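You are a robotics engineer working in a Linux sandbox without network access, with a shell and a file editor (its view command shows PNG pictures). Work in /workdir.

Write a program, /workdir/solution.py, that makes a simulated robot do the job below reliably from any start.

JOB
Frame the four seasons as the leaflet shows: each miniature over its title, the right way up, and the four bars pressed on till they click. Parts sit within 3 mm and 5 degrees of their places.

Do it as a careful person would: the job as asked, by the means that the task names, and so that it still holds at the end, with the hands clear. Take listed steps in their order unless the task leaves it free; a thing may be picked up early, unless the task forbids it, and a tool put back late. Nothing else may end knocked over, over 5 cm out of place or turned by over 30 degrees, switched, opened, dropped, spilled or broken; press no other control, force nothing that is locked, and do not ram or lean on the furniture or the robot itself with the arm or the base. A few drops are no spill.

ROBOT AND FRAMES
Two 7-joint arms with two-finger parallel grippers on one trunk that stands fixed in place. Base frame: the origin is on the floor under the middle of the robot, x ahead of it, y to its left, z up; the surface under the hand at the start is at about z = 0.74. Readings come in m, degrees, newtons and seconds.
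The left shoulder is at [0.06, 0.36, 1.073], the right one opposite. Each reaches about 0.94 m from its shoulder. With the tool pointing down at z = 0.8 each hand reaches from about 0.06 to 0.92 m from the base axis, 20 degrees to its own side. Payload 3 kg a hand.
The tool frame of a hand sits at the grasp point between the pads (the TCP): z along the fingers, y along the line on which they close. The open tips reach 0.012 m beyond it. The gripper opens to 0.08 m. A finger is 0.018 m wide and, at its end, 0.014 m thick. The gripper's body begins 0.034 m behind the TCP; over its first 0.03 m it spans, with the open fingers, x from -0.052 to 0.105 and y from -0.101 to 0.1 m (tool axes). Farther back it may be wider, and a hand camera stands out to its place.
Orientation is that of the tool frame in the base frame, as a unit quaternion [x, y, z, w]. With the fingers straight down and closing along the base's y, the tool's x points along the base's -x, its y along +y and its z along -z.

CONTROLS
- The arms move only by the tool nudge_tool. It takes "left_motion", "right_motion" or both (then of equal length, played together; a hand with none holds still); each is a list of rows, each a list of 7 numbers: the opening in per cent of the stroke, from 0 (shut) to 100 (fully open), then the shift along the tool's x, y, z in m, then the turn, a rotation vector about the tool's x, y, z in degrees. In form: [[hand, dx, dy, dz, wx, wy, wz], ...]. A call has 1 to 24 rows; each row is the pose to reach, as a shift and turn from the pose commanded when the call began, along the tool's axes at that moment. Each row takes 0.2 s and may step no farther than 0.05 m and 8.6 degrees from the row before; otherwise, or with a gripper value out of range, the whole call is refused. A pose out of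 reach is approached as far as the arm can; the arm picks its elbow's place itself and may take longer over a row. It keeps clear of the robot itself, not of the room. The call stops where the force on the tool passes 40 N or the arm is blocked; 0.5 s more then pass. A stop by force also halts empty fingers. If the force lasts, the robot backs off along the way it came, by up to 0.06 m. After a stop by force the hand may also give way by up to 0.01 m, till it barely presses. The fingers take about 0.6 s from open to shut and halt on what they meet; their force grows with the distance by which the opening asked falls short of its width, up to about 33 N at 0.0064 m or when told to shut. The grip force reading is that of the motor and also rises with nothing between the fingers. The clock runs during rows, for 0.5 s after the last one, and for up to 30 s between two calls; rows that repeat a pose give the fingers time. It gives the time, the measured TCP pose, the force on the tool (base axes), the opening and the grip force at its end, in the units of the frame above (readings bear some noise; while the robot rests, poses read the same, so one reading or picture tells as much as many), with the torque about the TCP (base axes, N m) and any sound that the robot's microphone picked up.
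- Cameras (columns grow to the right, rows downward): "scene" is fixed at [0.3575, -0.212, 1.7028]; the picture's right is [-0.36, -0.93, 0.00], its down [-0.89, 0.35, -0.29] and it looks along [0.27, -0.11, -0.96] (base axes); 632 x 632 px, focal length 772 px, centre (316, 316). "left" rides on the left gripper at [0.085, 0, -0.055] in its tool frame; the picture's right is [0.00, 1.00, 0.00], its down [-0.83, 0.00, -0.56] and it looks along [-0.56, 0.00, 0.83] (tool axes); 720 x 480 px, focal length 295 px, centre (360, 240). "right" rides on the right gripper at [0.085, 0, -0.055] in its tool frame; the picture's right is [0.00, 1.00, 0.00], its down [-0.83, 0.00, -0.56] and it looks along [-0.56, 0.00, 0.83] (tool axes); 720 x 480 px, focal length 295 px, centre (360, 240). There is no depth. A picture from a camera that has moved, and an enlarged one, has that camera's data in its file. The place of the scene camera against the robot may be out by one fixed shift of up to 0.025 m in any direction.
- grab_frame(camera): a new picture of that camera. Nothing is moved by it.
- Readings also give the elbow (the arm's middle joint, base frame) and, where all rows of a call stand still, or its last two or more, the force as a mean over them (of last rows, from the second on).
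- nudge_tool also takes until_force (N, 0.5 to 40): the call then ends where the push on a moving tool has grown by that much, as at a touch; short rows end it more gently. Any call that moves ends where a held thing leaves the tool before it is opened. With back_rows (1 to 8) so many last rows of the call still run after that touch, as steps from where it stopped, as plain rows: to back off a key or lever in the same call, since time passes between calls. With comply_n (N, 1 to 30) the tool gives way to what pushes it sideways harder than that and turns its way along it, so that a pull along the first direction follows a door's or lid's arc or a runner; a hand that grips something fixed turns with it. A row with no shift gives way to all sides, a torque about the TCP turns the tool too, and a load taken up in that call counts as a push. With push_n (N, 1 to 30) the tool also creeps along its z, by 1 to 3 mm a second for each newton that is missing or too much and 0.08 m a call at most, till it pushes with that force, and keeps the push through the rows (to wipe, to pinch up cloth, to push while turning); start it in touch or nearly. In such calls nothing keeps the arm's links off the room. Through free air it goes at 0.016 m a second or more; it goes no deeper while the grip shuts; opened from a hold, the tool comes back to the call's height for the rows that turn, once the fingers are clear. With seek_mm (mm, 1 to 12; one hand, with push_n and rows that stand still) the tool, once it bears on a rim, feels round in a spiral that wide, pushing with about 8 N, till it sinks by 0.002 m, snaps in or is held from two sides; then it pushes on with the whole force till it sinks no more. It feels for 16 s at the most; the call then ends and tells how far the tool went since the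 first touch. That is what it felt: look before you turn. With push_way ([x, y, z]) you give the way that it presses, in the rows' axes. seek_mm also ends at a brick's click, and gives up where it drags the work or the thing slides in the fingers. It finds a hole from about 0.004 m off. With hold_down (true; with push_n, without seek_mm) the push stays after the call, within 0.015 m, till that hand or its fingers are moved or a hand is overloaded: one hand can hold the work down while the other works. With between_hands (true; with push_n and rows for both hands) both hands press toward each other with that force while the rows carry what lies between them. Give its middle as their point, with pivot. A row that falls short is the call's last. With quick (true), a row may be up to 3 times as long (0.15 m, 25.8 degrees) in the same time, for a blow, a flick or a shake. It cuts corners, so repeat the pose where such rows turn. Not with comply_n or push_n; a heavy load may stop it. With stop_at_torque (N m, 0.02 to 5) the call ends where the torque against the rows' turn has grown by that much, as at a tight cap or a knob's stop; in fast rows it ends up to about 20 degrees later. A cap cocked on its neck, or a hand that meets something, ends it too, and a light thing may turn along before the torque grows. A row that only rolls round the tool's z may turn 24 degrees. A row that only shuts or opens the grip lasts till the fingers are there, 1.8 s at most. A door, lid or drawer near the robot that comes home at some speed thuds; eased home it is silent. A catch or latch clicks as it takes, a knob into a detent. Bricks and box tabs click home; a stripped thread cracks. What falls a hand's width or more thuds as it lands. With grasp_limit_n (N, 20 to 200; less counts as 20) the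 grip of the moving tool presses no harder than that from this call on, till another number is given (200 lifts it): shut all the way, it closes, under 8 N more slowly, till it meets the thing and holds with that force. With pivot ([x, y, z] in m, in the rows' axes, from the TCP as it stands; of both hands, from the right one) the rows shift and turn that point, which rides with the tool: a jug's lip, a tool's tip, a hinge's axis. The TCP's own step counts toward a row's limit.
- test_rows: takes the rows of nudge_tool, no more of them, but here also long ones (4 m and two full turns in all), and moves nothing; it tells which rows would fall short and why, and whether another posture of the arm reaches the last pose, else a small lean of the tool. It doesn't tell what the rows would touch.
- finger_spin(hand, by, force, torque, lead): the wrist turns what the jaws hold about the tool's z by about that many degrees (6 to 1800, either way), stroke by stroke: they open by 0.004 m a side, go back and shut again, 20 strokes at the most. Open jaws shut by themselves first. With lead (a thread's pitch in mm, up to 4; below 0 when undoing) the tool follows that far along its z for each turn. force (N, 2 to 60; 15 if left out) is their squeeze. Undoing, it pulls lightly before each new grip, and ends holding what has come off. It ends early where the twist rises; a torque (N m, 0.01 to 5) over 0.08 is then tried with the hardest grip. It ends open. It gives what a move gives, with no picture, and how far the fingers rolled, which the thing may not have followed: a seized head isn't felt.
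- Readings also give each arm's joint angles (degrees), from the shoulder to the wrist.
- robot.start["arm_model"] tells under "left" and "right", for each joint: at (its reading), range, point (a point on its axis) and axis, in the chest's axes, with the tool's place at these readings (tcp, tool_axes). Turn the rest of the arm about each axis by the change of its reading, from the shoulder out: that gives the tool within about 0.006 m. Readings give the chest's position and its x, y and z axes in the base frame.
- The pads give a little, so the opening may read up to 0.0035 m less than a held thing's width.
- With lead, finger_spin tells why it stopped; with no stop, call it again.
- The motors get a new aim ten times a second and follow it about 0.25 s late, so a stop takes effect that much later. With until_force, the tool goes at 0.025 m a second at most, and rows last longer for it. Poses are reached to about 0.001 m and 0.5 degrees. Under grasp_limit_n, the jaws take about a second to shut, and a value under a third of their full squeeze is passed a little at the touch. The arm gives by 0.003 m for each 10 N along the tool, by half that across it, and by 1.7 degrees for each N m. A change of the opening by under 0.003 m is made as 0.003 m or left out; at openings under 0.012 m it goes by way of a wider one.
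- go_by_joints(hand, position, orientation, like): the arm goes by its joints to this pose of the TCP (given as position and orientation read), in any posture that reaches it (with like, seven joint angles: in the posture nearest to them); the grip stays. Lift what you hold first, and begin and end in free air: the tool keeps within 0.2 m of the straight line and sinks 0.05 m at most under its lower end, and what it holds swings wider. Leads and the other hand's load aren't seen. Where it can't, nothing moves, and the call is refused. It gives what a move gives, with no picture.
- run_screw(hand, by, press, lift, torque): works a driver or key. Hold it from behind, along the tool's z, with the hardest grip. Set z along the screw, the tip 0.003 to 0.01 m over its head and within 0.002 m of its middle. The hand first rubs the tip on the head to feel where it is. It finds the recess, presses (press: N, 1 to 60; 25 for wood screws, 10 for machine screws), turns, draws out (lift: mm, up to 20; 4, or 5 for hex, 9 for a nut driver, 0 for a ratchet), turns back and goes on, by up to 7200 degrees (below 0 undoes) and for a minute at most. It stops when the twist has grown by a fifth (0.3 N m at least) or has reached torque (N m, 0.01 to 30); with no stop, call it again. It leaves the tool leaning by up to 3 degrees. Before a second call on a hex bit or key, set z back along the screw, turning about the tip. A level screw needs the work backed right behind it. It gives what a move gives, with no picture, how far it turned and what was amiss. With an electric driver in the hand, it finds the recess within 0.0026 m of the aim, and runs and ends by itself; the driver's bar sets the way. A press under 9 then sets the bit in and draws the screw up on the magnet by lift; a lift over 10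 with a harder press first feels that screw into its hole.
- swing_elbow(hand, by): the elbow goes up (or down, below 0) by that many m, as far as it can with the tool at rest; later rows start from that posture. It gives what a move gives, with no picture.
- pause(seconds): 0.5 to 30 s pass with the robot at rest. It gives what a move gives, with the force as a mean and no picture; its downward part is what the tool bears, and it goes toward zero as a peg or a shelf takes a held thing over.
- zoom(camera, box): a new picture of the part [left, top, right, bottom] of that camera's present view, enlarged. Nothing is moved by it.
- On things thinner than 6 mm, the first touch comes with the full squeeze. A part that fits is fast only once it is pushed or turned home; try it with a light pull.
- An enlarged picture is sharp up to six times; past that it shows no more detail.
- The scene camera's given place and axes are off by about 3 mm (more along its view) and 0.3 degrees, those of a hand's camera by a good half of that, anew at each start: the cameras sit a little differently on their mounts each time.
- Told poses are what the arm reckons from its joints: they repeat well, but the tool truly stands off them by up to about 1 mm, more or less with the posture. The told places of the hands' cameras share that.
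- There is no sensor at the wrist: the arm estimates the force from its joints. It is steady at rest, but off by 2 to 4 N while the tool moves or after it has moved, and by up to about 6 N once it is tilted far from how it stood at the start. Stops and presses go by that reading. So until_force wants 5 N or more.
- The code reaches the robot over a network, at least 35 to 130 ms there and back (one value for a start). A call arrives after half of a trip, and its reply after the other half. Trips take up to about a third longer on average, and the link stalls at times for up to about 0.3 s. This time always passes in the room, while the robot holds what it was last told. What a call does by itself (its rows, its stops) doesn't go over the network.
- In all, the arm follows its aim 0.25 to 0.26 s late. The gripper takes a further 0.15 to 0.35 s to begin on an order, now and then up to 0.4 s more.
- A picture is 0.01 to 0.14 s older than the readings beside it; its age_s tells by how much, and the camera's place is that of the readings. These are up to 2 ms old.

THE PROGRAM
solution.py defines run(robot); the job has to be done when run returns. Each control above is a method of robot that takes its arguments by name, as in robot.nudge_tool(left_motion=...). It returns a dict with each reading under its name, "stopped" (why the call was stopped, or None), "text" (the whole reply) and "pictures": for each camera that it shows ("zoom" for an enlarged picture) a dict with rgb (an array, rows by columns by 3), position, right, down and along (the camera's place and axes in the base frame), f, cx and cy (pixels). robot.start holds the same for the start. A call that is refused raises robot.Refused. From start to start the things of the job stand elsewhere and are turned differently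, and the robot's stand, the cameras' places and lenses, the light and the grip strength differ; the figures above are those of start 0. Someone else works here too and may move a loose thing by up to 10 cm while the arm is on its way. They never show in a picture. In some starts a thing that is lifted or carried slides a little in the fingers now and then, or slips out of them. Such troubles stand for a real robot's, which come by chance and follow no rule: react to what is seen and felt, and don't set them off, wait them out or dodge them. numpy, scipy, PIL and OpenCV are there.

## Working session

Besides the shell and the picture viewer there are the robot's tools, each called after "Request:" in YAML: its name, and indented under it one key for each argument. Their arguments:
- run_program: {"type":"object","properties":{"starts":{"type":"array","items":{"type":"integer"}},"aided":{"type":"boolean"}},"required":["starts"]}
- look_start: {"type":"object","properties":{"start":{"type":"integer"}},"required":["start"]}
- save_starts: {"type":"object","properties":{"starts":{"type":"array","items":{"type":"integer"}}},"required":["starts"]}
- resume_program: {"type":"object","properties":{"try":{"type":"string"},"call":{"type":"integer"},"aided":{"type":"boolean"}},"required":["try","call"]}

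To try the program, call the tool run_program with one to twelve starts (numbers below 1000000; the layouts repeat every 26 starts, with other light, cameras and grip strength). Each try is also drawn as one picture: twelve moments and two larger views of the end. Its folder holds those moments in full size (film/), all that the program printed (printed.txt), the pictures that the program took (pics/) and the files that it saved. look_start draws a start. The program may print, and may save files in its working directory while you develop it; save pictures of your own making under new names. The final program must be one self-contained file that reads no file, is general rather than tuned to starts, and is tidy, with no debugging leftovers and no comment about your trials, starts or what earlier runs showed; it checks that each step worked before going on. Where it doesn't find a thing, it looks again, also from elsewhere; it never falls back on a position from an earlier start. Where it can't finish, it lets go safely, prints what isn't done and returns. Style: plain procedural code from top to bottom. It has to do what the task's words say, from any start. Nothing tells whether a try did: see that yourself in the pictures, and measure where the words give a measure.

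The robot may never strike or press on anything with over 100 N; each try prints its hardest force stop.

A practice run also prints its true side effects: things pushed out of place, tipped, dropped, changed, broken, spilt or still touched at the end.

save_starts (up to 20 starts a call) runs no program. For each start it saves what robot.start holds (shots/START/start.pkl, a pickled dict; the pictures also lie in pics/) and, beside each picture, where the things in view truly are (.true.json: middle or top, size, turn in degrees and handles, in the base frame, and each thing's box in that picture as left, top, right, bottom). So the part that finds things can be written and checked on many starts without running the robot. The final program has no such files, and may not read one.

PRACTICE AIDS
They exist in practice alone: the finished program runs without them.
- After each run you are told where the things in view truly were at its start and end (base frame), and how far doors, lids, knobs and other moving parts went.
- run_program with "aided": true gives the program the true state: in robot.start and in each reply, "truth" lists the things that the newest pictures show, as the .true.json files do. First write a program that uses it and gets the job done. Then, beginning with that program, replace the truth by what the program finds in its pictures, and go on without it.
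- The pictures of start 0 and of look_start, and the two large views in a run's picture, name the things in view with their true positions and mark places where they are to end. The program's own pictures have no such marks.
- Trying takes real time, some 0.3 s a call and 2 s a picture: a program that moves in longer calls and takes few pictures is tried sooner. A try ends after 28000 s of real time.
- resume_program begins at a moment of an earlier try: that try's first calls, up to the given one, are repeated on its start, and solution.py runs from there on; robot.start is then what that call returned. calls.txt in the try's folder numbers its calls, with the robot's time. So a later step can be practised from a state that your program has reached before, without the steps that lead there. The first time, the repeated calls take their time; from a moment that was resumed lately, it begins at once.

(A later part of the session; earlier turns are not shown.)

Request:
run_program:
  starts: [52,53,54,55,56,57,58,59,60,61,62,63]

```text
start 52: the program ran to its end; ended at 653 s after 333 calls; force stops 0; side effects: none; picture: runs/041_start52/film.png
truly, at the start (base frame, m): frame backboard middle [0.601, -0.242, 0.752], turned -93.0 degrees; autumn miniature middle [0.44, -0.436, 0.748], turned 82.0 degrees; winter miniature middle [0.607, -0.427, 0.748], turned -68.0 degrees; spring miniature middle [0.698, -0.424, 0.748], turned -92.0 degrees; summer miniature middle [0.743, -0.513, 0.748], turned 24.0 degrees; long frame bar middle [0.761, -0.265, 0.752], turned -89.0 degrees; short frame bar middle [0.635, -0.079, 0.752], turned 95.0 degrees; long frame bar middle [0.8, -0.236, 0.752], turned -92.0 degrees; short frame bar middle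 [0.572, 0.001, 0.752], turned -99.0 degrees; rinsing grid middle [0.565, 0.062, 0.767], turned 90.0 degrees; rinsing grid middle [0.653, 0.062, 0.767], turned 90.0 degrees; yellow rinsing cup middle [0.565, 0.145, 0.762], turned 90.0 degrees; blue rinsing cup middle [0.653, 0.145, 0.762], turned 90.0 degrees; rinsing grid middle [0.741, 0.062, 0.767], turned 90.0 degrees; red rinsing cup middle [0.741, 0.145, 0.762], turned 90.0 degrees; black thumb nut middle [0.77, 0.215, 0.748], turned 90.0 degrees
truly, at the end (base frame, m): frame backboard middle [0.601, -0.242, 0.752], turned -93.0 degrees; autumn miniature middle [0.57, -0.197, 0.762], turned -93.0 degrees; winter miniature middle [0.566, -0.283, 0.762], turned -93.0 degrees; spring miniature middle [0.642, -0.2, 0.762], turned -93.0 degrees; summer miniature middle [0.638, -0.286, 0.762], turned -93.0 degrees; long frame bar middle [0.513, -0.237, 0.766], turned 87.0 degrees; short frame bar middle [0.596, -0.344, 0.766], turned 87.0 degrees; long frame bar middle [0.689, -0.246, 0.766], turned -93.0 degrees; short frame bar middle [0.606, -0.139, 0.766], turned -93.0 degrees; red ringed brush middle [0.62, 0.433, 0.761], turned -90.0 degrees; yellow ringed brush middle [0.62, 0.464, 0.761], turned -90.0 degrees; brush washer base middle [0.625, 0.3, 0.758], turned -90.0 degrees; yellow rinsing cup middle [0.565, 0.145, 0.762], turned 90.0 degrees; brush rest middle [0.62, 0.51, 0.751], turned -90.0 degrees
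The four seasons are framed.
END filled [0, 1, 2, 3, 5, 4, 7, 6] elbow [0.107, 67.3, 13.0] cpu 88

start 53: the program ran to its end; ended at 781 s after 389 calls; force stops 0; side effects: none; picture: runs/041_start53/film.png
truly, at the start (base frame, m): frame backboard middle [0.58, -0.24, 0.752], turned -96.0 degrees; autumn miniature middle [0.476, -0.516, 0.748], turned 118.0 degrees; winter miniature middle [0.615, -0.471, 0.748], turned -45.0 degrees; spring miniature middle [0.714, -0.449, 0.748], turned -85.0 degrees; summer miniature middle [0.767, -0.361, 0.748], turned 95.0 degrees; long frame bar middle [0.735, -0.176, 0.752], turned 94.0 degrees; short frame bar middle [0.579, -0.084, 0.752], turned -94.0 degrees; long frame bar middle [0.789, -0.16, 0.752], turned 97.0 degrees; short frame bar middle [0.611, -0.001, 0.752], turned -89.0 degrees; rinsing grid middle [0.565, 0.062, 0.767], turned 90.0 degrees; yellow rinsing cup middle [0.565, 0.145, 0.762], turned 90.0 degrees; rinsing grid middle [0.653, 0.062, 0.767], turned 90.0 degrees; blue rinsing cup middle [0.653, 0.145, 0.762], turned 90.0 degrees; rinsing grid middle [0.741, 0.062, 0.767], turned 90.0 degrees; red rinsing cup middle [0.741, 0.145, 0.762], turned 90.0 degrees; brush washer base middle [0.625, 0.3, 0.758], turned -90.0 degrees
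truly, at the end (base frame, m): frame backboard middle [0.58, -0.24, 0.752], turned -96.0 degrees; autumn miniature middle [0.551, -0.194, 0.762], turned -96.0 degrees; winter miniature middle [0.543, -0.279, 0.762], turned -96.0 degrees; spring miniature middle [0.623, -0.201, 0.762], turned -96.0 degrees; summer miniature middle [0.615, -0.287, 0.762], turned -96.0 degrees; long frame bar middle [0.492, -0.231, 0.766], turned 84.0 degrees; short frame bar middle [0.569, -0.343, 0.766], turned -96.0 degrees; long frame bar middle [0.667, -0.249, 0.766], turned 84.0 degrees; short frame bar middle [0.59, -0.138, 0.766], turned -96.0 degrees; red ringed brush middle [0.62, 0.433, 0.761], turned -90.0 degrees; brush washer base middle [0.625, 0.3, 0.758], turned -90.0 degrees; yellow ringed brush middle [0.62, 0.464, 0.761], turned -90.0 degrees; yellow rinsing cup middle [0.565, 0.145, 0.762], turned 90.0 degrees; brush rest middle [0.62, 0.51, 0.751], turned -90.0 degrees
Looking again: the spring is no longer where it was.
Looking again: a move was stopped: stopped in row 10 (right hand): the held thing left the tool; the commanded pose is now the measured one.
The four seasons are framed.
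END filled [0, 1, 2, 3, 5, 4, 7, 6] elbow [0.078, 50.2, 9.0] cpu 104

start 54: the program ran to its end; ended at 590 s after 304 calls; force stops 0; side effects: none; picture: runs/041_start54/film.png
truly, at the start (base frame, m): frame backboard middle [0.627, -0.247, 0.752], turned 1.0 degrees; autumn miniature middle [0.598, -0.441, 0.748], turned -113.0 degrees; winter miniature middle [0.708, -0.467, 0.748], turned 62.0 degrees; spring miniature middle [0.805, -0.427, 0.748], turned -92.0 degrees; summer miniature middle [0.817, -0.52, 0.748], turned 21.0 degrees; long frame bar middle [0.833, -0.26, 0.752], turned -98.0 degrees; short frame bar middle [0.698, -0.089, 0.752], turned -81.0 degrees; long frame bar middle [0.904, -0.242, 0.752], turned -91.0 degrees; short frame bar middle [0.73, -0.027, 0.752], turned 85.0 degrees; rinsing grid middle [0.665, 0.062, 0.767], turned 90.0 degrees; yellow rinsing cup middle [0.665, 0.145, 0.762], turned 90.0 degrees; rinsing grid middle [0.753, 0.062, 0.767], turned 90.0 degrees; blue rinsing cup middle [0.753, 0.145, 0.762], turned 90.0 degrees; rinsing grid middle [0.841, 0.062, 0.767], turned 90.0 degrees; red rinsing cup middle [0.841, 0.145, 0.762], turned 90.0 degrees; brush washer base middle [0.725, 0.3, 0.758], turned -90.0 degrees
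truly, at the end (base frame, m): frame backboard middle [0.627, -0.247, 0.752], turned 1.0 degrees; autumn miniature middle [0.584, -0.281, 0.762], turned 1.0 degrees; winter miniature middle [0.671, -0.279, 0.762], turned 1.0 degrees; spring miniature middle [0.584, -0.208, 0.762], turned 1.0 degrees; summer miniature middle [0.67, -0.207, 0.762], turned 1.0 degrees; long frame bar middle [0.626, -0.159, 0.766], turned -179.0 degrees; short frame bar middle [0.524, -0.249, 0.766], turned 1.0 degrees; long frame bar middle [0.629, -0.335, 0.766], turned -179.0 degrees; short frame bar middle [0.73, -0.245, 0.766], turned -179.0 degrees
The four seasons are framed.
END filled [0, 1, 2, 3, 4, 5, 6, 7] elbow [0.108, 52.2, 9.0] cpu 84

start 55: the program ran to its end; ended at 940 s after 486 calls; force stops 0; side effects: none; picture: runs/041_start55/film.png
truly, at the start (base frame, m): frame backboard middle [0.601, -0.2, 0.752], turned 171.0 degrees; autumn miniature middle [0.624, -0.367, 0.748], turned -93.0 degrees; winter miniature middle [0.707, -0.474, 0.748], turned -39.0 degrees; spring miniature middle [0.762, -0.374, 0.748], turned 93.0 degrees; summer miniature middle [0.818, -0.468, 0.748], turned 86.0 degrees; long frame bar middle [0.8, -0.211, 0.752], turned -90.0 degrees; short frame bar middle [0.628, -0.029, 0.752], turned 90.0 degrees; long frame bar middle [0.838, -0.283, 0.752], turned -92.0 degrees; short frame bar middle [0.585, 0.03, 0.752], turned -83.0 degrees; rinsing grid middle [0.615, 0.112, 0.767], turned 90.0 degrees; rinsing grid middle [0.703, 0.112, 0.767], turned 90.0 degrees; yellow rinsing cup middle [0.615, 0.195, 0.762], turned 90.0 degrees; blue rinsing cup middle [0.703, 0.195, 0.762], turned 90.0 degrees;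 rinsing grid middle [0.791, 0.112, 0.767], turned 90.0 degrees; red rinsing cup middle [0.791, 0.195, 0.762], turned 90.0 degrees
truly, at the end (base frame, m): frame backboard middle [0.601, -0.2, 0.752], turned 171.0 degrees; autumn miniature middle [0.649, -0.174, 0.762], turned 170.0 degrees; winter miniature middle [0.564, -0.16, 0.762], turned 171.0 degrees; spring miniature middle [0.638, -0.245, 0.762], turned 171.0 degrees; summer miniature middle [0.553, -0.232, 0.762], turned 171.0 degrees; long frame bar middle [0.587, -0.287, 0.766], turned 171.0 degrees; short frame bar middle [0.5, -0.183, 0.766], turned -9.0 degrees; long frame bar middle [0.616, -0.113, 0.766], turned -9.0 degrees; short frame bar middle [0.703, -0.217, 0.766], turned 171.0 degrees; yellow rinsing cup middle [0.615, 0.195, 0.762], turned 90.0 degrees; brush washer base middle [0.675, 0.35, 0.758], turned -90.0 degrees; red ringed brush middle [0.67, 0.482, 0.761], turned -90.0 degrees
Looking again: a move was stopped: stopped in row 4 (right hand): the held thing left the tool; the commanded pose is now the measured one.
The four seasons are framed.
END filled [0, 1, 2, 3, 4, 5, 7, 6] elbow [0.051, 62.8, 16.0] cpu 119

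start 56: the program ran to its end; ended at 921 s after 456 calls; force stops 0; side effects: none; picture: runs/041_start56/film.png
truly, at the start (base frame, m): frame backboard middle [0.539, -0.22, 0.752], turned 30.0 degrees; autumn miniature middle [0.567, -0.431, 0.748], turned -172.0 degrees; winter miniature middle [0.662, -0.477, 0.748], turned 37.0 degrees; spring miniature middle [0.753, -0.401, 0.748], turned -98.0 degrees; summer miniature middle [0.837, -0.421, 0.748], turned 100.0 degrees; long frame bar middle [0.782, -0.207, 0.752], turned -79.0 degrees; short frame bar middle [0.713, -0.049, 0.752], turned -94.0 degrees; long frame bar middle [0.849, -0.214, 0.752], turned -90.0 degrees; short frame bar middle [0.739, 0.026, 0.752], turned -68.0 degrees; rinsing grid middle [0.703, 0.112, 0.767], turned 90.0 degrees; rinsing grid middle [0.615, 0.112, 0.767], turned 90.0 degrees; rinsing grid middle [0.791, 0.112, 0.767], turned 90.0 degrees; blue rinsing cup middle [0.703, 0.195, 0.762], turned 90.0 degrees; yellow rinsing cup middle [0.615, 0.195, 0.762], turned 90.0 degrees; red rinsing cup middle [0.791, 0.195, 0.762], turned 90.0 degrees; black thumb nut middle [0.82, 0.265, 0.748], turned 90.0 degrees
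truly, at the end (base frame, m): frame backboard middle [0.539, -0.22, 0.752], turned 29.0 degrees; autumn miniature middle [0.518, -0.27, 0.762], turned 29.0 degrees; winter miniature middle [0.593, -0.227, 0.762], turned 29.0 degrees; spring miniature middle [0.483, -0.208, 0.762], turned 29.0 degrees; summer miniature middle [0.558, -0.165, 0.762], turned 29.0 degrees; long frame bar middle [0.496, -0.144, 0.766], turned 29.0 degrees; short frame bar middle [0.45, -0.271, 0.766], turned 29.0 degrees; long frame bar middle [0.583, -0.297, 0.766], turned 29.0 degrees; short frame bar middle [0.629, -0.17, 0.766], turned 29.0 degrees; yellow rinsing cup middle [0.615, 0.195, 0.762], turned 90.0 degrees; brush washer base middle [0.675, 0.35, 0.758], turned -90.0 degrees; red ringed brush middle [0.67, 0.483, 0.761], turned -90.0 degrees
Looking again: a move was stopped: stopped in row 9 (right hand): the held thing left the tool; the commanded pose is now the measured one.
Looking again: a move was stopped: stopped in row 6 (right hand): the held thing left the tool; the commanded pose is now the measured one.
Looking again: a move was stopped: stopped in row 8 (right hand): the held thing left the tool; the commanded pose is now the measured one.
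Looking again: a move was stopped: stopped in row 11 (right hand): the held thing left the tool; the commanded pose is now the measured one.
The four seasons are framed.
END filled [0, 1, 2, 3, 4, 5, 6, 7] elbow [0.039, 59.1, 13.0] cpu 130

start 57: the program ran to its end; ended at 693 s after 327 calls; force stops 0; side effects: none; picture: runs/041_start57/film.png
truly, at the start (base frame, m): frame backboard middle [0.671, -0.227, 0.752], turned -90.0 degrees; autumn miniature middle [0.508, -0.226, 0.748], turned 113.0 degrees; winter miniature middle [0.503, -0.43, 0.748], turned -114.0 degrees; spring miniature middle [0.719, -0.435, 0.748], turned 5.0 degrees; summer miniature middle [0.812, -0.444, 0.748], turned 89.0 degrees; long frame bar middle [0.81, -0.209, 0.752], turned -93.0 degrees; short frame bar middle [0.681, -0.079, 0.752], turned -90.0 degrees; long frame bar middle [0.853, -0.21, 0.752], turned -90.0 degrees; short frame bar middle [0.711, -0.03, 0.752], turned -98.0 degrees; rinsing grid middle [0.615, 0.112, 0.767], turned 90.0 degrees; yellow rinsing cup middle [0.615, 0.195, 0.762], turned 90.0 degrees; rinsing grid middle [0.703, 0.112, 0.767], turned 90.0 degrees; blue rinsing cup middle [0.703, 0.195, 0.762], turned 90.0 degrees; rinsing grid middle [0.791, 0.112, 0.767], turned 90.0 degrees
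truly, at the end (base frame, m): frame backboard middle [0.671, -0.227, 0.752], turned -90.0 degrees; autumn miniature middle [0.638, -0.184, 0.762], turned -90.0 degrees; winter miniature middle [0.639, -0.27, 0.762], turned -90.0 degrees; spring miniature middle [0.711, -0.183, 0.762], turned -90.0 degrees; summer miniature middle [0.71, -0.27, 0.762], turned -90.0 degrees; long frame bar middle [0.583, -0.227, 0.766], turned -90.0 degrees; short frame bar middle [0.671, -0.124, 0.766], turned -90.0 degrees; long frame bar middle [0.759, -0.227, 0.766], turned 90.0 degrees; short frame bar middle [0.672, -0.33, 0.766], turned -90.0 degrees; yellow rinsing cup middle [0.615, 0.195, 0.762], turned 90.0 degrees; brush washer base middle [0.675, 0.35, 0.758], turned -90.0 degrees; red ringed brush middle [0.67, 0.483, 0.761], turned -90.0 degrees; yellow ringed brush middle [0.67, 0.514, 0.761], turned -90.0 degrees
The four seasons are framed.
END filled [0, 1, 2, 3, 5, 4, 6, 7] elbow [0.06, 61.4, 7.0] cpu 100

start 58: the program ran to its end; ended at 766 s after 368 calls; force stops 0; side effects: none; picture: runs/041_start58/film.png
truly, at the start (base frame, m): frame backboard middle [0.663, -0.199, 0.752], turned -94.0 degrees; autumn miniature middle [0.548, -0.411, 0.748], turned -75.0 degrees; winter miniature middle [0.666, -0.391, 0.748], turned 38.0 degrees; spring miniature middle [0.773, -0.474, 0.748], turned 33.0 degrees; summer miniature middle [0.818, -0.383, 0.748], turned 88.0 degrees; long frame bar middle [0.81, -0.201, 0.752], turned -92.0 degrees; short frame bar middle [0.723, -0.021, 0.752], turned -80.0 degrees; long frame bar middle [0.853, -0.191, 0.752], turned -94.0 degrees; short frame bar middle [0.722, 0.037, 0.752],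 turned -87.0 degrees; rinsing grid middle [0.615, 0.112, 0.767], turned 90.0 degrees; rinsing grid middle [0.703, 0.112, 0.767], turned 90.0 degrees; yellow rinsing cup middle [0.615, 0.195, 0.762], turned 90.0 degrees; blue rinsing cup middle [0.703, 0.195, 0.762], turned 90.0 degrees; rinsing grid middle [0.791, 0.112, 0.767], turned 90.0 degrees; red rinsing cup middle [0.791, 0.195, 0.762], turned 90.0 degrees; brush washer base middle [0.675, 0.35, 0.758], turned -90.0 degrees
truly, at the end (base frame, m): frame backboard middle [0.662, -0.199, 0.752], turned -94.0 degrees; autumn miniature middle [0.633, -0.153, 0.762], turned -94.0 degrees; winter miniature middle [0.626, -0.239, 0.762], turned -94.0 degrees; spring miniature middle [0.704, -0.158, 0.762], turned -94.0 degrees; summer miniature middle [0.699, -0.245, 0.762], turned -94.0 degrees; long frame bar middle [0.575, -0.193, 0.766], turned -94.0 degrees; short frame bar middle [0.655, -0.302, 0.766], turned -94.0 degrees; long frame bar middle [0.75, -0.205, 0.766], turned 86.0 degrees; short frame bar middle [0.67, -0.096, 0.766], turned -94.0 degrees; yellow rinsing cup middle [0.615, 0.195, 0.762], turned 90.0 degrees; brush washer base middle [0.675, 0.35, 0.758], turned -90.0 degrees; red ringed brush middle [0.67, 0.483, 0.761], turned -90.0 degrees
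Looking again: a move was stopped: stopped in row 7 (right hand): the held thing left the tool; the commanded pose is now the measured one.
Looking again: a move was stopped: stopped in row 11 (right hand): the held thing left the tool; the commanded pose is now the measured one.
The four seasons are framed.
END filled [0, 1, 2, 3, 5, 4, 7, 6] elbow [0.065, 65.4, 9.0] cpu 109

start 59: the program ran to its end; ended at 709 s after 381 calls; force stops 0; side effects: none; picture: runs/041_start59/film.png
truly, at the start (base frame, m): frame backboard middle [0.592, -0.261, 0.752], turned 157.0 degrees; autumn miniature middle [0.575, -0.459, 0.748], turned 91.0 degrees; winter miniature middle [0.724, -0.495, 0.748], turned 145.0 degrees; spring miniature middle [0.86, -0.415, 0.748], turned -153.0 degrees; summer miniature middle [0.829, -0.508, 0.748], turned -166.0 degrees; long frame bar middle [0.768, -0.229, 0.752], turned -94.0 degrees; short frame bar middle [0.78, -0.082, 0.752], turned 83.0 degrees; long frame bar middle [0.848, -0.248, 0.752], turned -101.0 degrees; short frame bar middle [0.754, -0.005, 0.752], turned -101.0 degrees; rinsing grid middle [0.665, 0.062, 0.767], turned 90.0 degrees; yellow rinsing cup middle [0.665, 0.145, 0.762], turned 90.0 degrees
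truly, at the end (base frame, m): frame backboard middle [0.592, -0.262, 0.752], turned 157.0 degrees; autumn miniature middle [0.645, -0.248, 0.762], turned 157.0 degrees; winter miniature middle [0.566, -0.214, 0.762], turned 157.0 degrees; spring miniature middle [0.617, -0.314, 0.762], turned 157.0 degrees; summer miniature middle [0.538, -0.281, 0.762], turned 157.0 degrees; long frame bar middle [0.558, -0.343, 0.766], turned -23.0 degrees; short frame bar middle [0.497, -0.221, 0.766], turned -23.0 degrees; long frame bar middle [0.627, -0.18, 0.766], turned -23.0 degrees; short frame bar middle [0.687, -0.302, 0.766], turned 157.0 degrees
The four seasons are framed.
END filled [0, 1, 2, 3, 4, 5, 7, 6] elbow [0.081, 57.4, 16.0] cpu 96

start 60: the program ran to its end; ended at 628 s after 320 calls; force stops 0; side effects: none; picture: runs/041_start60/film.png
truly, at the start (base frame, m): frame backboard middle [0.602, -0.305, 0.752], turned -88.0 degrees; autumn miniature middle [0.424, -0.451, 0.748], turned -37.0 degrees; winter miniature middle [0.604, -0.491, 0.748], turned 14.0 degrees; spring miniature middle [0.687, -0.507, 0.748], turned -86.0 degrees; summer miniature middle [0.786, -0.533, 0.748], turned 113.0 degrees; long frame bar middle [0.735, -0.25, 0.752], turned -87.0 degrees; short frame bar middle [0.603, -0.158, 0.752], turned 85.0 degrees; long frame bar middle [0.792, -0.301, 0.752], turned -82.0 degrees; short frame bar middle [0.646, -0.062, 0.752], turned -73.0 degrees; rinsing grid middle [0.565, 0.012, 0.767], turned 90.0 degrees; yellow rinsing cup middle [0.565, 0.095, 0.762], turned 90.0 degrees; rinsing grid middle [0.653, 0.012, 0.767], turned 90.0 degrees; blue rinsing cup middle [0.653, 0.095, 0.762], turned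 90.0 degrees; rinsing grid middle [0.741, 0.012, 0.767], turned 90.0 degrees; red rinsing cup middle [0.741, 0.095, 0.762], turned 90.0 degrees; brush washer base middle [0.625, 0.25, 0.758], turned -90.0 degrees
truly, at the end (base frame, m): frame backboard middle [0.602, -0.305, 0.752], turned -87.0 degrees; autumn miniature middle [0.568, -0.264, 0.762], turned -87.0 degrees; winter miniature middle [0.572, -0.35, 0.762], turned -88.0 degrees; spring miniature middle [0.639, -0.26, 0.762], turned -87.0 degrees; summer miniature middle [0.643, -0.346, 0.762], turned -87.0 degrees; long frame bar middle [0.514, -0.309, 0.766], turned -87.0 degrees; short frame bar middle [0.598, -0.203, 0.766], turned 93.0 degrees; long frame bar middle [0.69, -0.302, 0.766], turned -87.0 degrees; short frame bar middle [0.607, -0.408, 0.766], turned -87.0 degrees; red ringed brush middle [0.62, 0.383, 0.761], turned -90.0 degrees; yellow ringed brush middle [0.62, 0.414, 0.761], turned -90.0 degrees; brush washer base middle [0.625, 0.25, 0.758], turned -90.0 degrees; brush rest middle [0.62, 0.46, 0.751], turned -90.0 degrees; yellow rinsing cup middle [0.565, 0.095, 0.762], turned 90.0 degrees
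The four seasons are framed.
END filled [0, 1, 2, 3, 5, 4, 6, 7] elbow [0.101, 49.8, 8.0] cpu 93

start 61: the program ran to its end; ended at 773 s after 377 calls; force stops 0; side effects: none; picture: runs/041_start61/film.png
truly, at the start (base frame, m): frame backboard middle [0.692, -0.203, 0.752], turned -83.0 degrees; autumn miniature middle [0.526, -0.425, 0.748], turned 113.0 degrees; winter miniature middle [0.654, -0.419, 0.748], turned 71.0 degrees; spring miniature middle [0.782, -0.424, 0.748], turned -100.0 degrees; summer miniature middle [0.876, -0.448, 0.748], turned 60.0 degrees; long frame bar middle [0.834, -0.196, 0.752], turned -94.0 degrees; short frame bar middle [0.698, -0.032, 0.752], turned -94.0 degrees; long frame bar middle [0.896, -0.214, 0.752], turned -88.0 degrees; short frame bar middle [0.721, 0.025, 0.752], turned -89.0 degrees; rinsing grid middle [0.665, 0.112, 0.767], turned 90.0 degrees; yellow rinsing cup middle [0.665, 0.195, 0.762], turned 90.0 degrees; rinsing grid middle [0.753, 0.112, 0.767], turned 90.0 degrees; blue rinsing cup middle [0.753, 0.195, 0.762], turned 90.0 degrees; rinsing grid middle [0.841, 0.112, 0.767], turned 90.0 degrees; brush washer base middle [0.725, 0.35, 0.758], turned -90.0 degrees
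truly, at the end (base frame, m): frame backboard middle [0.691, -0.204, 0.752], turned -83.0 degrees; autumn miniature middle [0.654, -0.165, 0.762], turned -83.0 degrees; winter miniature middle [0.664, -0.25, 0.762], turned -83.0 degrees; spring miniature middle [0.725, -0.156, 0.762], turned -83.0 degrees; summer miniature middle [0.736, -0.241, 0.762], turned -83.0 degrees; long frame bar middle [0.604, -0.214, 0.766], turned -83.0 degrees; short frame bar middle [0.679, -0.101, 0.766], turned -83.0 degrees; long frame bar middle [0.779, -0.193, 0.766], turned -83.0 degrees; short frame bar middle [0.704, -0.306, 0.766], turned -83.0 degrees; yellow rinsing cup middle [0.665, 0.195, 0.762], turned 90.0 degrees
Looking again: the spring is no longer where it was.
Looking again: a move was stopped: stopped in row 17 (right hand): the held thing left the tool; the commanded pose is now the measured one.
The four seasons are framed.
END filled [0, 1, 2, 3, 5, 4, 6, 7] elbow [0.05, 60.1, 9.0] cpu 112

start 62: the program ran to its end; ended at 592 s after 314 calls; force stops 0; side effects: none; picture: runs/041_start62/film.png
truly, at the start (base frame, m): frame backboard middle [0.665, -0.2, 0.752], turned -90.0 degrees; autumn miniature middle [0.451, -0.276, 0.748], turned -178.0 degrees; winter miniature middle [0.65, -0.384, 0.748], turned -157.0 degrees; spring miniature middle [0.756, -0.413, 0.748], turned -110.0 degrees; summer miniature middle [0.836, -0.372, 0.748], turned 94.0 degrees; long frame bar middle [0.794, -0.202, 0.752], turned -92.0 degrees; short frame bar middle [0.679, -0.038, 0.752], turned -87.0 degrees; long frame bar middle [0.836, -0.137, 0.752], turned -90.0 degrees; short frame bar middle [0.536, 0.051, 0.752], turned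 88.0 degrees; rinsing grid middle [0.615, 0.112, 0.767], turned 90.0 degrees; yellow rinsing cup middle [0.615, 0.195, 0.762], turned 90.0 degrees; rinsing grid middle [0.703, 0.112, 0.767], turned 90.0 degrees; blue rinsing cup middle [0.703, 0.195, 0.762], turned 90.0 degrees; rinsing grid middle [0.791, 0.112, 0.767], turned 90.0 degrees; red rinsing cup middle [0.791, 0.195, 0.762], turned 90.0 degrees; brush washer base middle [0.675, 0.35, 0.758], turned -90.0 degrees
truly, at the end (base frame, m): frame backboard middle [0.665, -0.2, 0.752], turned -90.0 degrees; autumn miniature middle [0.633, -0.157, 0.762], turned -90.0 degrees; winter miniature middle [0.632, -0.243, 0.762], turned -90.0 degrees; spring miniature middle [0.704, -0.156, 0.762], turned -90.0 degrees; summer miniature middle [0.704, -0.243, 0.762], turned -90.0 degrees; long frame bar middle [0.577, -0.2, 0.766], turned -90.0 degrees; short frame bar middle [0.665, -0.097, 0.766], turned -90.0 degrees; long frame bar middle [0.753, -0.2, 0.766], turned -90.0 degrees; short frame bar middle [0.665, -0.303, 0.766], turned 90.0 degrees; yellow rinsing cup middle [0.615, 0.195, 0.762], turned 90.0 degrees; brush washer base middle [0.675, 0.35, 0.758], turned -90.0 degrees; red ringed brush middle [0.67, 0.483, 0.761], turned -90.0 degrees; yellow ringed brush middle [0.67, 0.514, 0.761], turned -90.0 degrees
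Looking again: a move was stopped: stopped in row 6 (right hand): the held thing left the tool; the commanded pose is now the measured one.
The four seasons are framed.
END filled [0, 1, 2, 3, 5, 4, 6, 7] elbow [0.064, 68.4, 9.0] cpu 79

start 63: the program ran to its end; ended at 661 s after 314 calls; force stops 0; side effects: none; picture: runs/041_start63/film.png
truly, at the start (base frame, m): frame backboard middle [0.671, -0.185, 0.752], turned -87.0 degrees; autumn miniature middle [0.453, -0.198, 0.748], turned -109.0 degrees; winter miniature middle [0.65, -0.391, 0.748], turned -39.0 degrees; spring miniature middle [0.754, -0.431, 0.748], turned -96.0 degrees; summer miniature middle [0.829, -0.411, 0.748], turned 88.0 degrees; long frame bar middle [0.812, -0.191, 0.752], turned -89.0 degrees; short frame bar middle [0.633, -0.028, 0.752], turned -86.0 degrees; long frame bar middle [0.853, -0.21, 0.752], turned -90.0 degrees; short frame bar middle [0.728, 0.037, 0.752], turned -107.0 degrees; rinsing grid middle [0.615, 0.112, 0.767], turned 90.0 degrees; rinsing grid middle [0.703, 0.112, 0.767], turned 90.0 degrees; yellow rinsing cup middle [0.615, 0.195, 0.762], turned 90.0 degrees; blue rinsing cup middle [0.703, 0.195, 0.762], turned 90.0 degrees; rinsing grid middle [0.791, 0.112, 0.767], turned 90.0 degrees; red rinsing cup middle [0.791, 0.195, 0.762], turned 90.0 degrees
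truly, at the end (base frame, m): frame backboard middle [0.671, -0.185, 0.752], turned -87.0 degrees; autumn miniature middle [0.636, -0.144, 0.762], turned -87.0 degrees; winter miniature middle [0.641, -0.23, 0.762], turned -87.0 degrees; spring miniature middle [0.708, -0.139, 0.762], turned -87.0 degrees; summer miniature middle [0.712, -0.226, 0.762], turned -87.0 degrees; long frame bar middle [0.583, -0.19, 0.766], turned -87.0 degrees; short frame bar middle [0.633, -0.028, 0.752], turned -86.0 degrees; long frame bar middle [0.795, -0.249, 0.755], turned -101.0 degrees; short frame bar middle [0.728, 0.037, 0.752], turned -107.0 degrees; yellow rinsing cup middle [0.615, 0.195, 0.762], turned 90.0 degrees; blue rinsing cup middle [0.703, 0.195, 0.762], turned 90.0 degrees; rinsing grid middle [0.615, 0.112, 0.767], turned 90.0 degrees; rinsing grid middle [0.703, 0.112, 0.767], turned 90.0 degrees; red rinsing cup middle [0.791, 0.195, 0.762], turned 90.0 degrees; rinsing grid middle [0.791, 0.112, 0.767], turned 90.0 degrees; brush washer base middle [0.675, 0.35, 0.758], turned -90.0 degrees
Looking again: no long bar is in sight.
Looking again: no long bar is in sight.
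Looking again: no long bar is in sight.
Looking again: no long bar is in sight.
Looking again: no long bar is in sight.
Looking again: no long bar is in sight.
Looking again: no long bar is in sight.
Not done: long bar, short bar, short bar.
END filled [0, 1, 2, 3, 5] elbow [0.062, 65.1, 12.0] cpu 133
```

```bash
cd /workdir; wc -l dev/src/*.py; cat runs/041_start63/log.txt | cut -c1-220 | tail -120
```

```text
  156 dev/src/dbg.py
  188 dev/src/p1.py
  458 dev/src/p2.py
  574 dev/src/p3.py
  481 dev/src/p4.py
 1857 total
  grip winter pic36 edge q=0.84 w=0.047 d=[-0.37  0.04  0.26  0.1  -0.19  0.05]
  ERR [-0.32 -0.32  9.98 -0.09  0.24 -0.11]
  t=257.0 row 9 (right hand): the force on the tool changed by as much as  [] F=[-0.1, 1.2, 0.8] w=0.047
  grip winter pic37 edge q=0.74 w=0.047 d=[-0.06  0.    0.04 -0.02 -0.04  0.01]
  LOW [-0.03  0.11  0.2   0.08  0.05 -0.1 ] 0.3
  face finish pic38 q=0.96 d=[-0.24  0.31 -0.54  0.31  0.15 -0.09]
SEATED [-0.24  0.31 -0.54  0.31  0.15 -0.09]
@133 survey
survey [5.0s] board (0.671,-0.185,0.7404,-87) wall -0.534 side -0.418 foot 0.881 front 0.344 clutter 1782 lon(0.812,-0.191,0.7404,-89) lon(0.853,-0.210,0.7404,-90) sho(0.728,0.037,0.7404,-17) sho(0.634,-0.028,0.7404,4) a
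next_move [0.0s] seat 3 autumn [180.   0.   0.] place None
  tuck [ 41  18 -39  72  13 109   5] -> [ 30  16 -24  71   9 109   8] room 0.120 -> 0.107 z 1.240
  face measure_loose pic40 q=0.94 d=[-0.08  0.66  0.67 -0.07 -0.02  0.07]
  fit measure_loose pic40 q=0.99 d=[-0.3   0.23 -0.32 -0.13 -0.06  0.07]
  grip autumn pic41 edge q=0.80 w=0.047 d=[ 0.39 -0.02 -0.6   0.17  0.31 -0.01]
pick [0.6s] autumn w=0.047 stance [ 0.45 -0.2   0.77 70.68 -0.26  0.26] grip [ 0.39 -0.02 -0.6   0.17  0.31 -0.01]
@146 insert
  grip autumn pic43 edge q=0.62 w=0.047 d=[ 0.02 -0.   -0.01  0.01  0.02 -0.  ]
  ERR [ 0.14 -0.87 31.05 -0.05 -0.19 -0.29]
  grip autumn pic45 edge q=0.80 w=0.047 d=[-0.01  0.    0.01  0.01  0.   -0.  ]
  ERR [ 0.42 -0.29 10.92 -0.07 -0.15  0.2 ]
  t=305.2 row 8 (right hand): the force on the tool changed by as much as  [] F=[0.1, 0.2, 0.4] w=0.047
  grip autumn pic46 edge q=0.68 w=0.047 d=[-0.01 -0.    0.01 -0.02 -0.02  0.01]
  LOW [ 0.12  0.22  0.25 -0.13  0.3  -0.27] 0.5
  face finish pic47 q=0.98 d=[ 0.22  0.23  0.13 -0.07  0.06 -0.23]
SEATED [ 0.22  0.23  0.13 -0.07  0.06 -0.23]
@158 survey
survey [4.0s] board (0.671,-0.185,0.7404,-87) wall -0.534 side -0.418 foot 0.881 front 0.346 clutter 1809 lon(0.853,-0.210,0.7404,-90) lon(0.812,-0.191,0.7404,-89) sho(0.633,-0.029,0.7404,4) sho(0.729,0.037,0.7404,-17)
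next_move [0.0s] seat 5 long bar [180.   0.   0.] place None
  bar measure_loose pic49 q=0.97 d=[-0.84  0.42  0.32  0.01  0.16 -0.06]
  grip long bar pic50 edge q=0.96 w=0.0173 d=[-0.39  0.04  0.36  0.09 -0.01 -0.21]
pick [0.3s] long bar w=0.0173 stance [ 0.81 -0.22  0.78 90.79 -0.19  0.13] grip [-0.39  0.04  0.36  0.09 -0.01 -0.21]
@170 insert
  grip long bar pic52 edge q=0.93 w=0.0173 d=[-0.2   0.03 -0.21  0.17  0.67 -0.04]
  ERR [ 0.99 -0.69 30.52  0.36 -0.55 -0.3 ]
  grip long bar pic54 edge q=0.90 w=0.0173 d=[ 0.11  0.02  0.08  0.09 -0.16  0.03]
  ERR [-0.05  0.14 14.89  0.34  0.06  0.18]
  t=351.3 row 12 (right hand): the force on the tool changed by as much as [] F=[0.3, -0.9, 1.0] w=0.0173
  grip long bar pic55 edge q=0.96 w=0.0173 d=[-0.    0.02  0.03  0.22  0.09  0.25]
  LOW [-0.36  0.47  0.41  0.42 -0.13 -0.17] 0.7
  bar finish pic56 q=0.91 d=[-0.14  0.2   1.19  0.02  0.26 -0.15]
SEATED [-0.14  0.2   1.19  0.02  0.26 -0.15]
  t=365.0 row 19 (right hand): the force on the tool changed by as much as ['heard: snap'] F=[-0.9, -1.0, 1.0] w=0.0
@187 survey
survey [3.3s] board (0.671,-0.185,0.7404,-87) wall -0.534 side -0.420 foot 0.881 front 0.344 clutter 1775 lon(0.852,-0.210,0.7404,-90) sho(0.633,-0.028,0.7404,4) sho(0.728,0.037,0.7404,-17)
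next_move [0.9s] seat 4 long bar [180.   0. -21.] place (0.724,-0.344,0.7404,180)
  tuck [ 24  15 -16  72   6 108   9] -> [ 27  16 -20  72   8 108   8] room 0.099 -> 0.103 z 1.241
  tuck [ 16  47  -4  83  -7  30 -68] -> [ 38  53 -33  82  31  34 -89] room 0.127 -> 0.199 z 0.876
  bar measure_loose pic58 q=0.98 d=[-5.32  2.14 -1.5  -0.18  0.07  0.06]
  grip long bar pic59 edge q=0.89 w=0.0174 d=[ 0.01  0.14 -1.23  0.17 -0.15  0.09]
pick [0.4s] long bar w=0.0174 stance [  0.85  -0.18   0.78  90.24   0.07 -20.97] grip [ 0.01  0.14 -1.23  0.17 -0.15  0.09]
  t=410.4 row 10 (right hand): the held thing left the tool; the commanded [] F=[0.3, 0.2, -0.7] w=0.0
Looking again: a move was stopped: stopped in row 10 (right hand): the held thing left the tool; the commanded pose is now the measured one.
@215 survey
  bar sight_bars pic60 q=0.67 d=[-0.41  0.07  0.02 -0.01  0.    0.08]
  bar triangulate pic61 q=0.42 d=[-0.1   0.05 -0.12 -0.03 -0.02  0.06]
inspect [3.0s] long bar found False sure False propped False (0.786,-0.248,0.7404,79) tilt 0.0 pic61
survey [8.3s] board (0.671,-0.185,0.7404,-87) wall -0.534 side -0.420 foot 0.881 front 0.346 clutter 3495 sho(0.728,0.037,0.7404,-17) sho(0.633,-0.028,0.7404,4)
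next_move TROUBLE no long bar is in sight
Looking again: no long bar is in sight.
@225 survey
  bar sight_bars pic62 q=0.67 d=[-1.2   0.03  0.01 -0.01 -0.    0.01]
  bar triangulate pic63 q=0.35 d=[-0.99 -0.06  0.01  0.02  0.    0.03]
inspect [2.9s] long bar found False sure False propped False (0.786,-0.248,0.7404,79) tilt 0.0 pic63
survey [7.6s] board (0.671,-0.185,0.7404,-87) wall -0.534 side -0.418 foot 0.881 front 0.462 clutter 2828 sho(0.633,-0.028,0.7404,4) sho(0.728,0.037,0.7404,-17)
next_move TROUBLE no long bar is in sight
Looking again: no long bar is in sight.
@235 survey
  bar sight_bars pic64 q=0.67 d=[-0.77  0.05  0.02 -0.01 -0.    0.04]
  bar triangulate pic65 q=0.37 d=[-1.08 -0.06  0.01  0.02 -0.02  0.04]
inspect [2.9s] long bar found False sure False propped False (0.786,-0.248,0.7404,79) tilt 0.0 pic65
survey [7.5s] board (0.671,-0.185,0.7404,-87) wall -0.534 side -0.416 foot 0.881 front 0.466 clutter 2860 sho(0.728,0.037,0.7404,-17) sho(0.634,-0.028,0.7404,4)
next_move TROUBLE no long bar is in sight
Looking again: no long bar is in sight.
@244 survey
  bar sight_bars pic66 q=0.67 d=[-0.53  0.15  0.01 -0.01 -0.    0.01]
  bar triangulate pic67 q=0.46 d=[-0.03  0.01 -0.06 -0.01  0.01  0.01]
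inspect [3.0s] long bar found False sure False propped False (0.786,-0.247,0.7404,79) tilt 0.0 pic67
survey [7.2s] board (0.671,-0.185,0.7404,-87) wall -0.534 side -0.422 foot 0.881 front 0.393 clutter 3821 sho(0.728,0.037,0.7404,-17) sho(0.633,-0.028,0.7404,4)
next_move TROUBLE no long bar is in sight
Looking again: no long bar is in sight.
@254 survey
  bar sight_bars pic68 q=0.67 d=[-0.48  0.13  0.02 -0.01 -0.   -0.03]
  bar triangulate pic69 q=0.45 d=[ 0.02 -0.01 -0.01 -0.    0.01  0.01]
inspect [2.7s] long bar found False sure False propped False (0.786,-0.248,0.7404,79) tilt 0.0 pic69
survey [7.3s] board (0.671,-0.185,0.7404,-87) wall -0.534 side -0.424 foot 0.881 front 0.391 clutter 3790 sho(0.728,0.037,0.7404,-17) sho(0.633,-0.028,0.7404,4)
next_move TROUBLE no long bar is in sight
Looking again: no long bar is in sight.
@265 survey
  tuck [  30   29  -20  107    6   32 -160] -> [  40   31  -31  106   17   33 -167] room 0.137 -> 0.163 z 0.928
  tuck [ 72  21 -61 106   4  65 -87] -> [ 36  12 -20 106 -12  66 -76] room 0.171 -> 0.112 z 1.059
  bar sight_bars pic70 q=0.67 d=[-0.18  0.31 -0.02  0.02  0.    0.09]
  bar triangulate pic71 q=0.43 d=[-1.    0.02 -0.18 -0.   -0.02 -0.02]
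inspect [2.9s] long bar found False sure False propped False (0.786,-0.248,0.7404,79) tilt 0.0 pic71
  bar sight_fallen_bars pic71 q=0.40 d=[ 2.78 -0.32  0.   -0.   -0.   -0.39]
  bar triangulate pic72 q=0.51 d=[ 0.1  -0.21  0.01  0.03  0.    0.01]
inspect [1.9s] upturned long bar found False sure False propped False (0.276,-0.104,0.7404,90) tilt 0.0 pic72
survey [11.0s] board (0.671,-0.185,0.7404,-87) wall -0.534 side -0.420 foot 0.881 front 0.286 clutter 3318 sho(0.633,-0.029,0.7404,4) sho(0.728,0.037,0.7404,-17)
next_move TROUBLE no long bar is in sight
Looking again: no long bar is in sight.
@287 survey
  bar sight_bars pic73 q=0.67 d=[-0.63  0.4  -0.02  0.02  0.    0.19]
  bar sight_bars pic73 q=0.00 d=[-0.   -0.18  0.   -0.   -0.   -0.61]
  bar triangulate pic74 q=0.42 d=[-1.3  -0.   -0.21 -0.01  0.01 -0.  ]
inspect [2.7s] long bar found False sure False propped False (0.786,-0.248,0.7404,79) tilt 0.0 pic74
  bar sight_fallen_bars pic74 q=0.45 d=[ 2.68  0.25 -0.    0.    0.    0.34]
  bar triangulate pic75 q=0.53 d=[-1.36 -0.11  0.04  0.02  0.02  0.06]
inspect [2.2s] upturned long bar found False sure False propped False (0.276,-0.104,0.7404,90) tilt 0.0 pic75
survey [11.1s] board (0.671,-0.185,0.7404,-87) wall -0.534 side -0.534 foot 0.881 front 0.286 clutter 3319 sho(0.728,0.037,0.7404,-17) sho(0.633,-0.029,0.7404,4)
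next_move TROUBLE no long bar is in sight
Looking again: no long bar is in sight.
@298 survey
  bar sight_bars pic76 q=0.67 d=[-0.51  0.06  0.02 -0.01 -0.    0.03]
  bar triangulate pic77 q=0.48 d=[ 0.06  0.02 -0.05 -0.01  0.01 -0.  ]
inspect [3.1s] long bar found False sure False propped False (0.786,-0.248,0.7404,79) tilt 0.0 pic77
  bar sight_fallen_bars pic77 q=0.62 d=[ 0.62  2.2  -0.01  0.   -0.    0.11]
  tuck [  13   33   -3  105   -8   29 -151] -> [  39   38  -31  104   23   31 -171] room 0.105 -> 0.176 z 0.889
  bar triangulate pic78 q=0.38 d=[ 1.17 -0.04 -0.1   0.   -0.03  0.08]
inspect [2.0s] fallen long bar found False sure False propped False (0.616,0.197,0.7404,90) tilt 0.0 pic78
survey [10.7s] board (0.671,-0.185,0.7404,-87) wall -0.534 side -0.420 foot 0.881 front 0.344 clutter 3495 sho(0.728,0.037,0.7404,-17) sho(0.634,-0.028,0.7404,4)
Not done: long bar, short bar, short bar.
```

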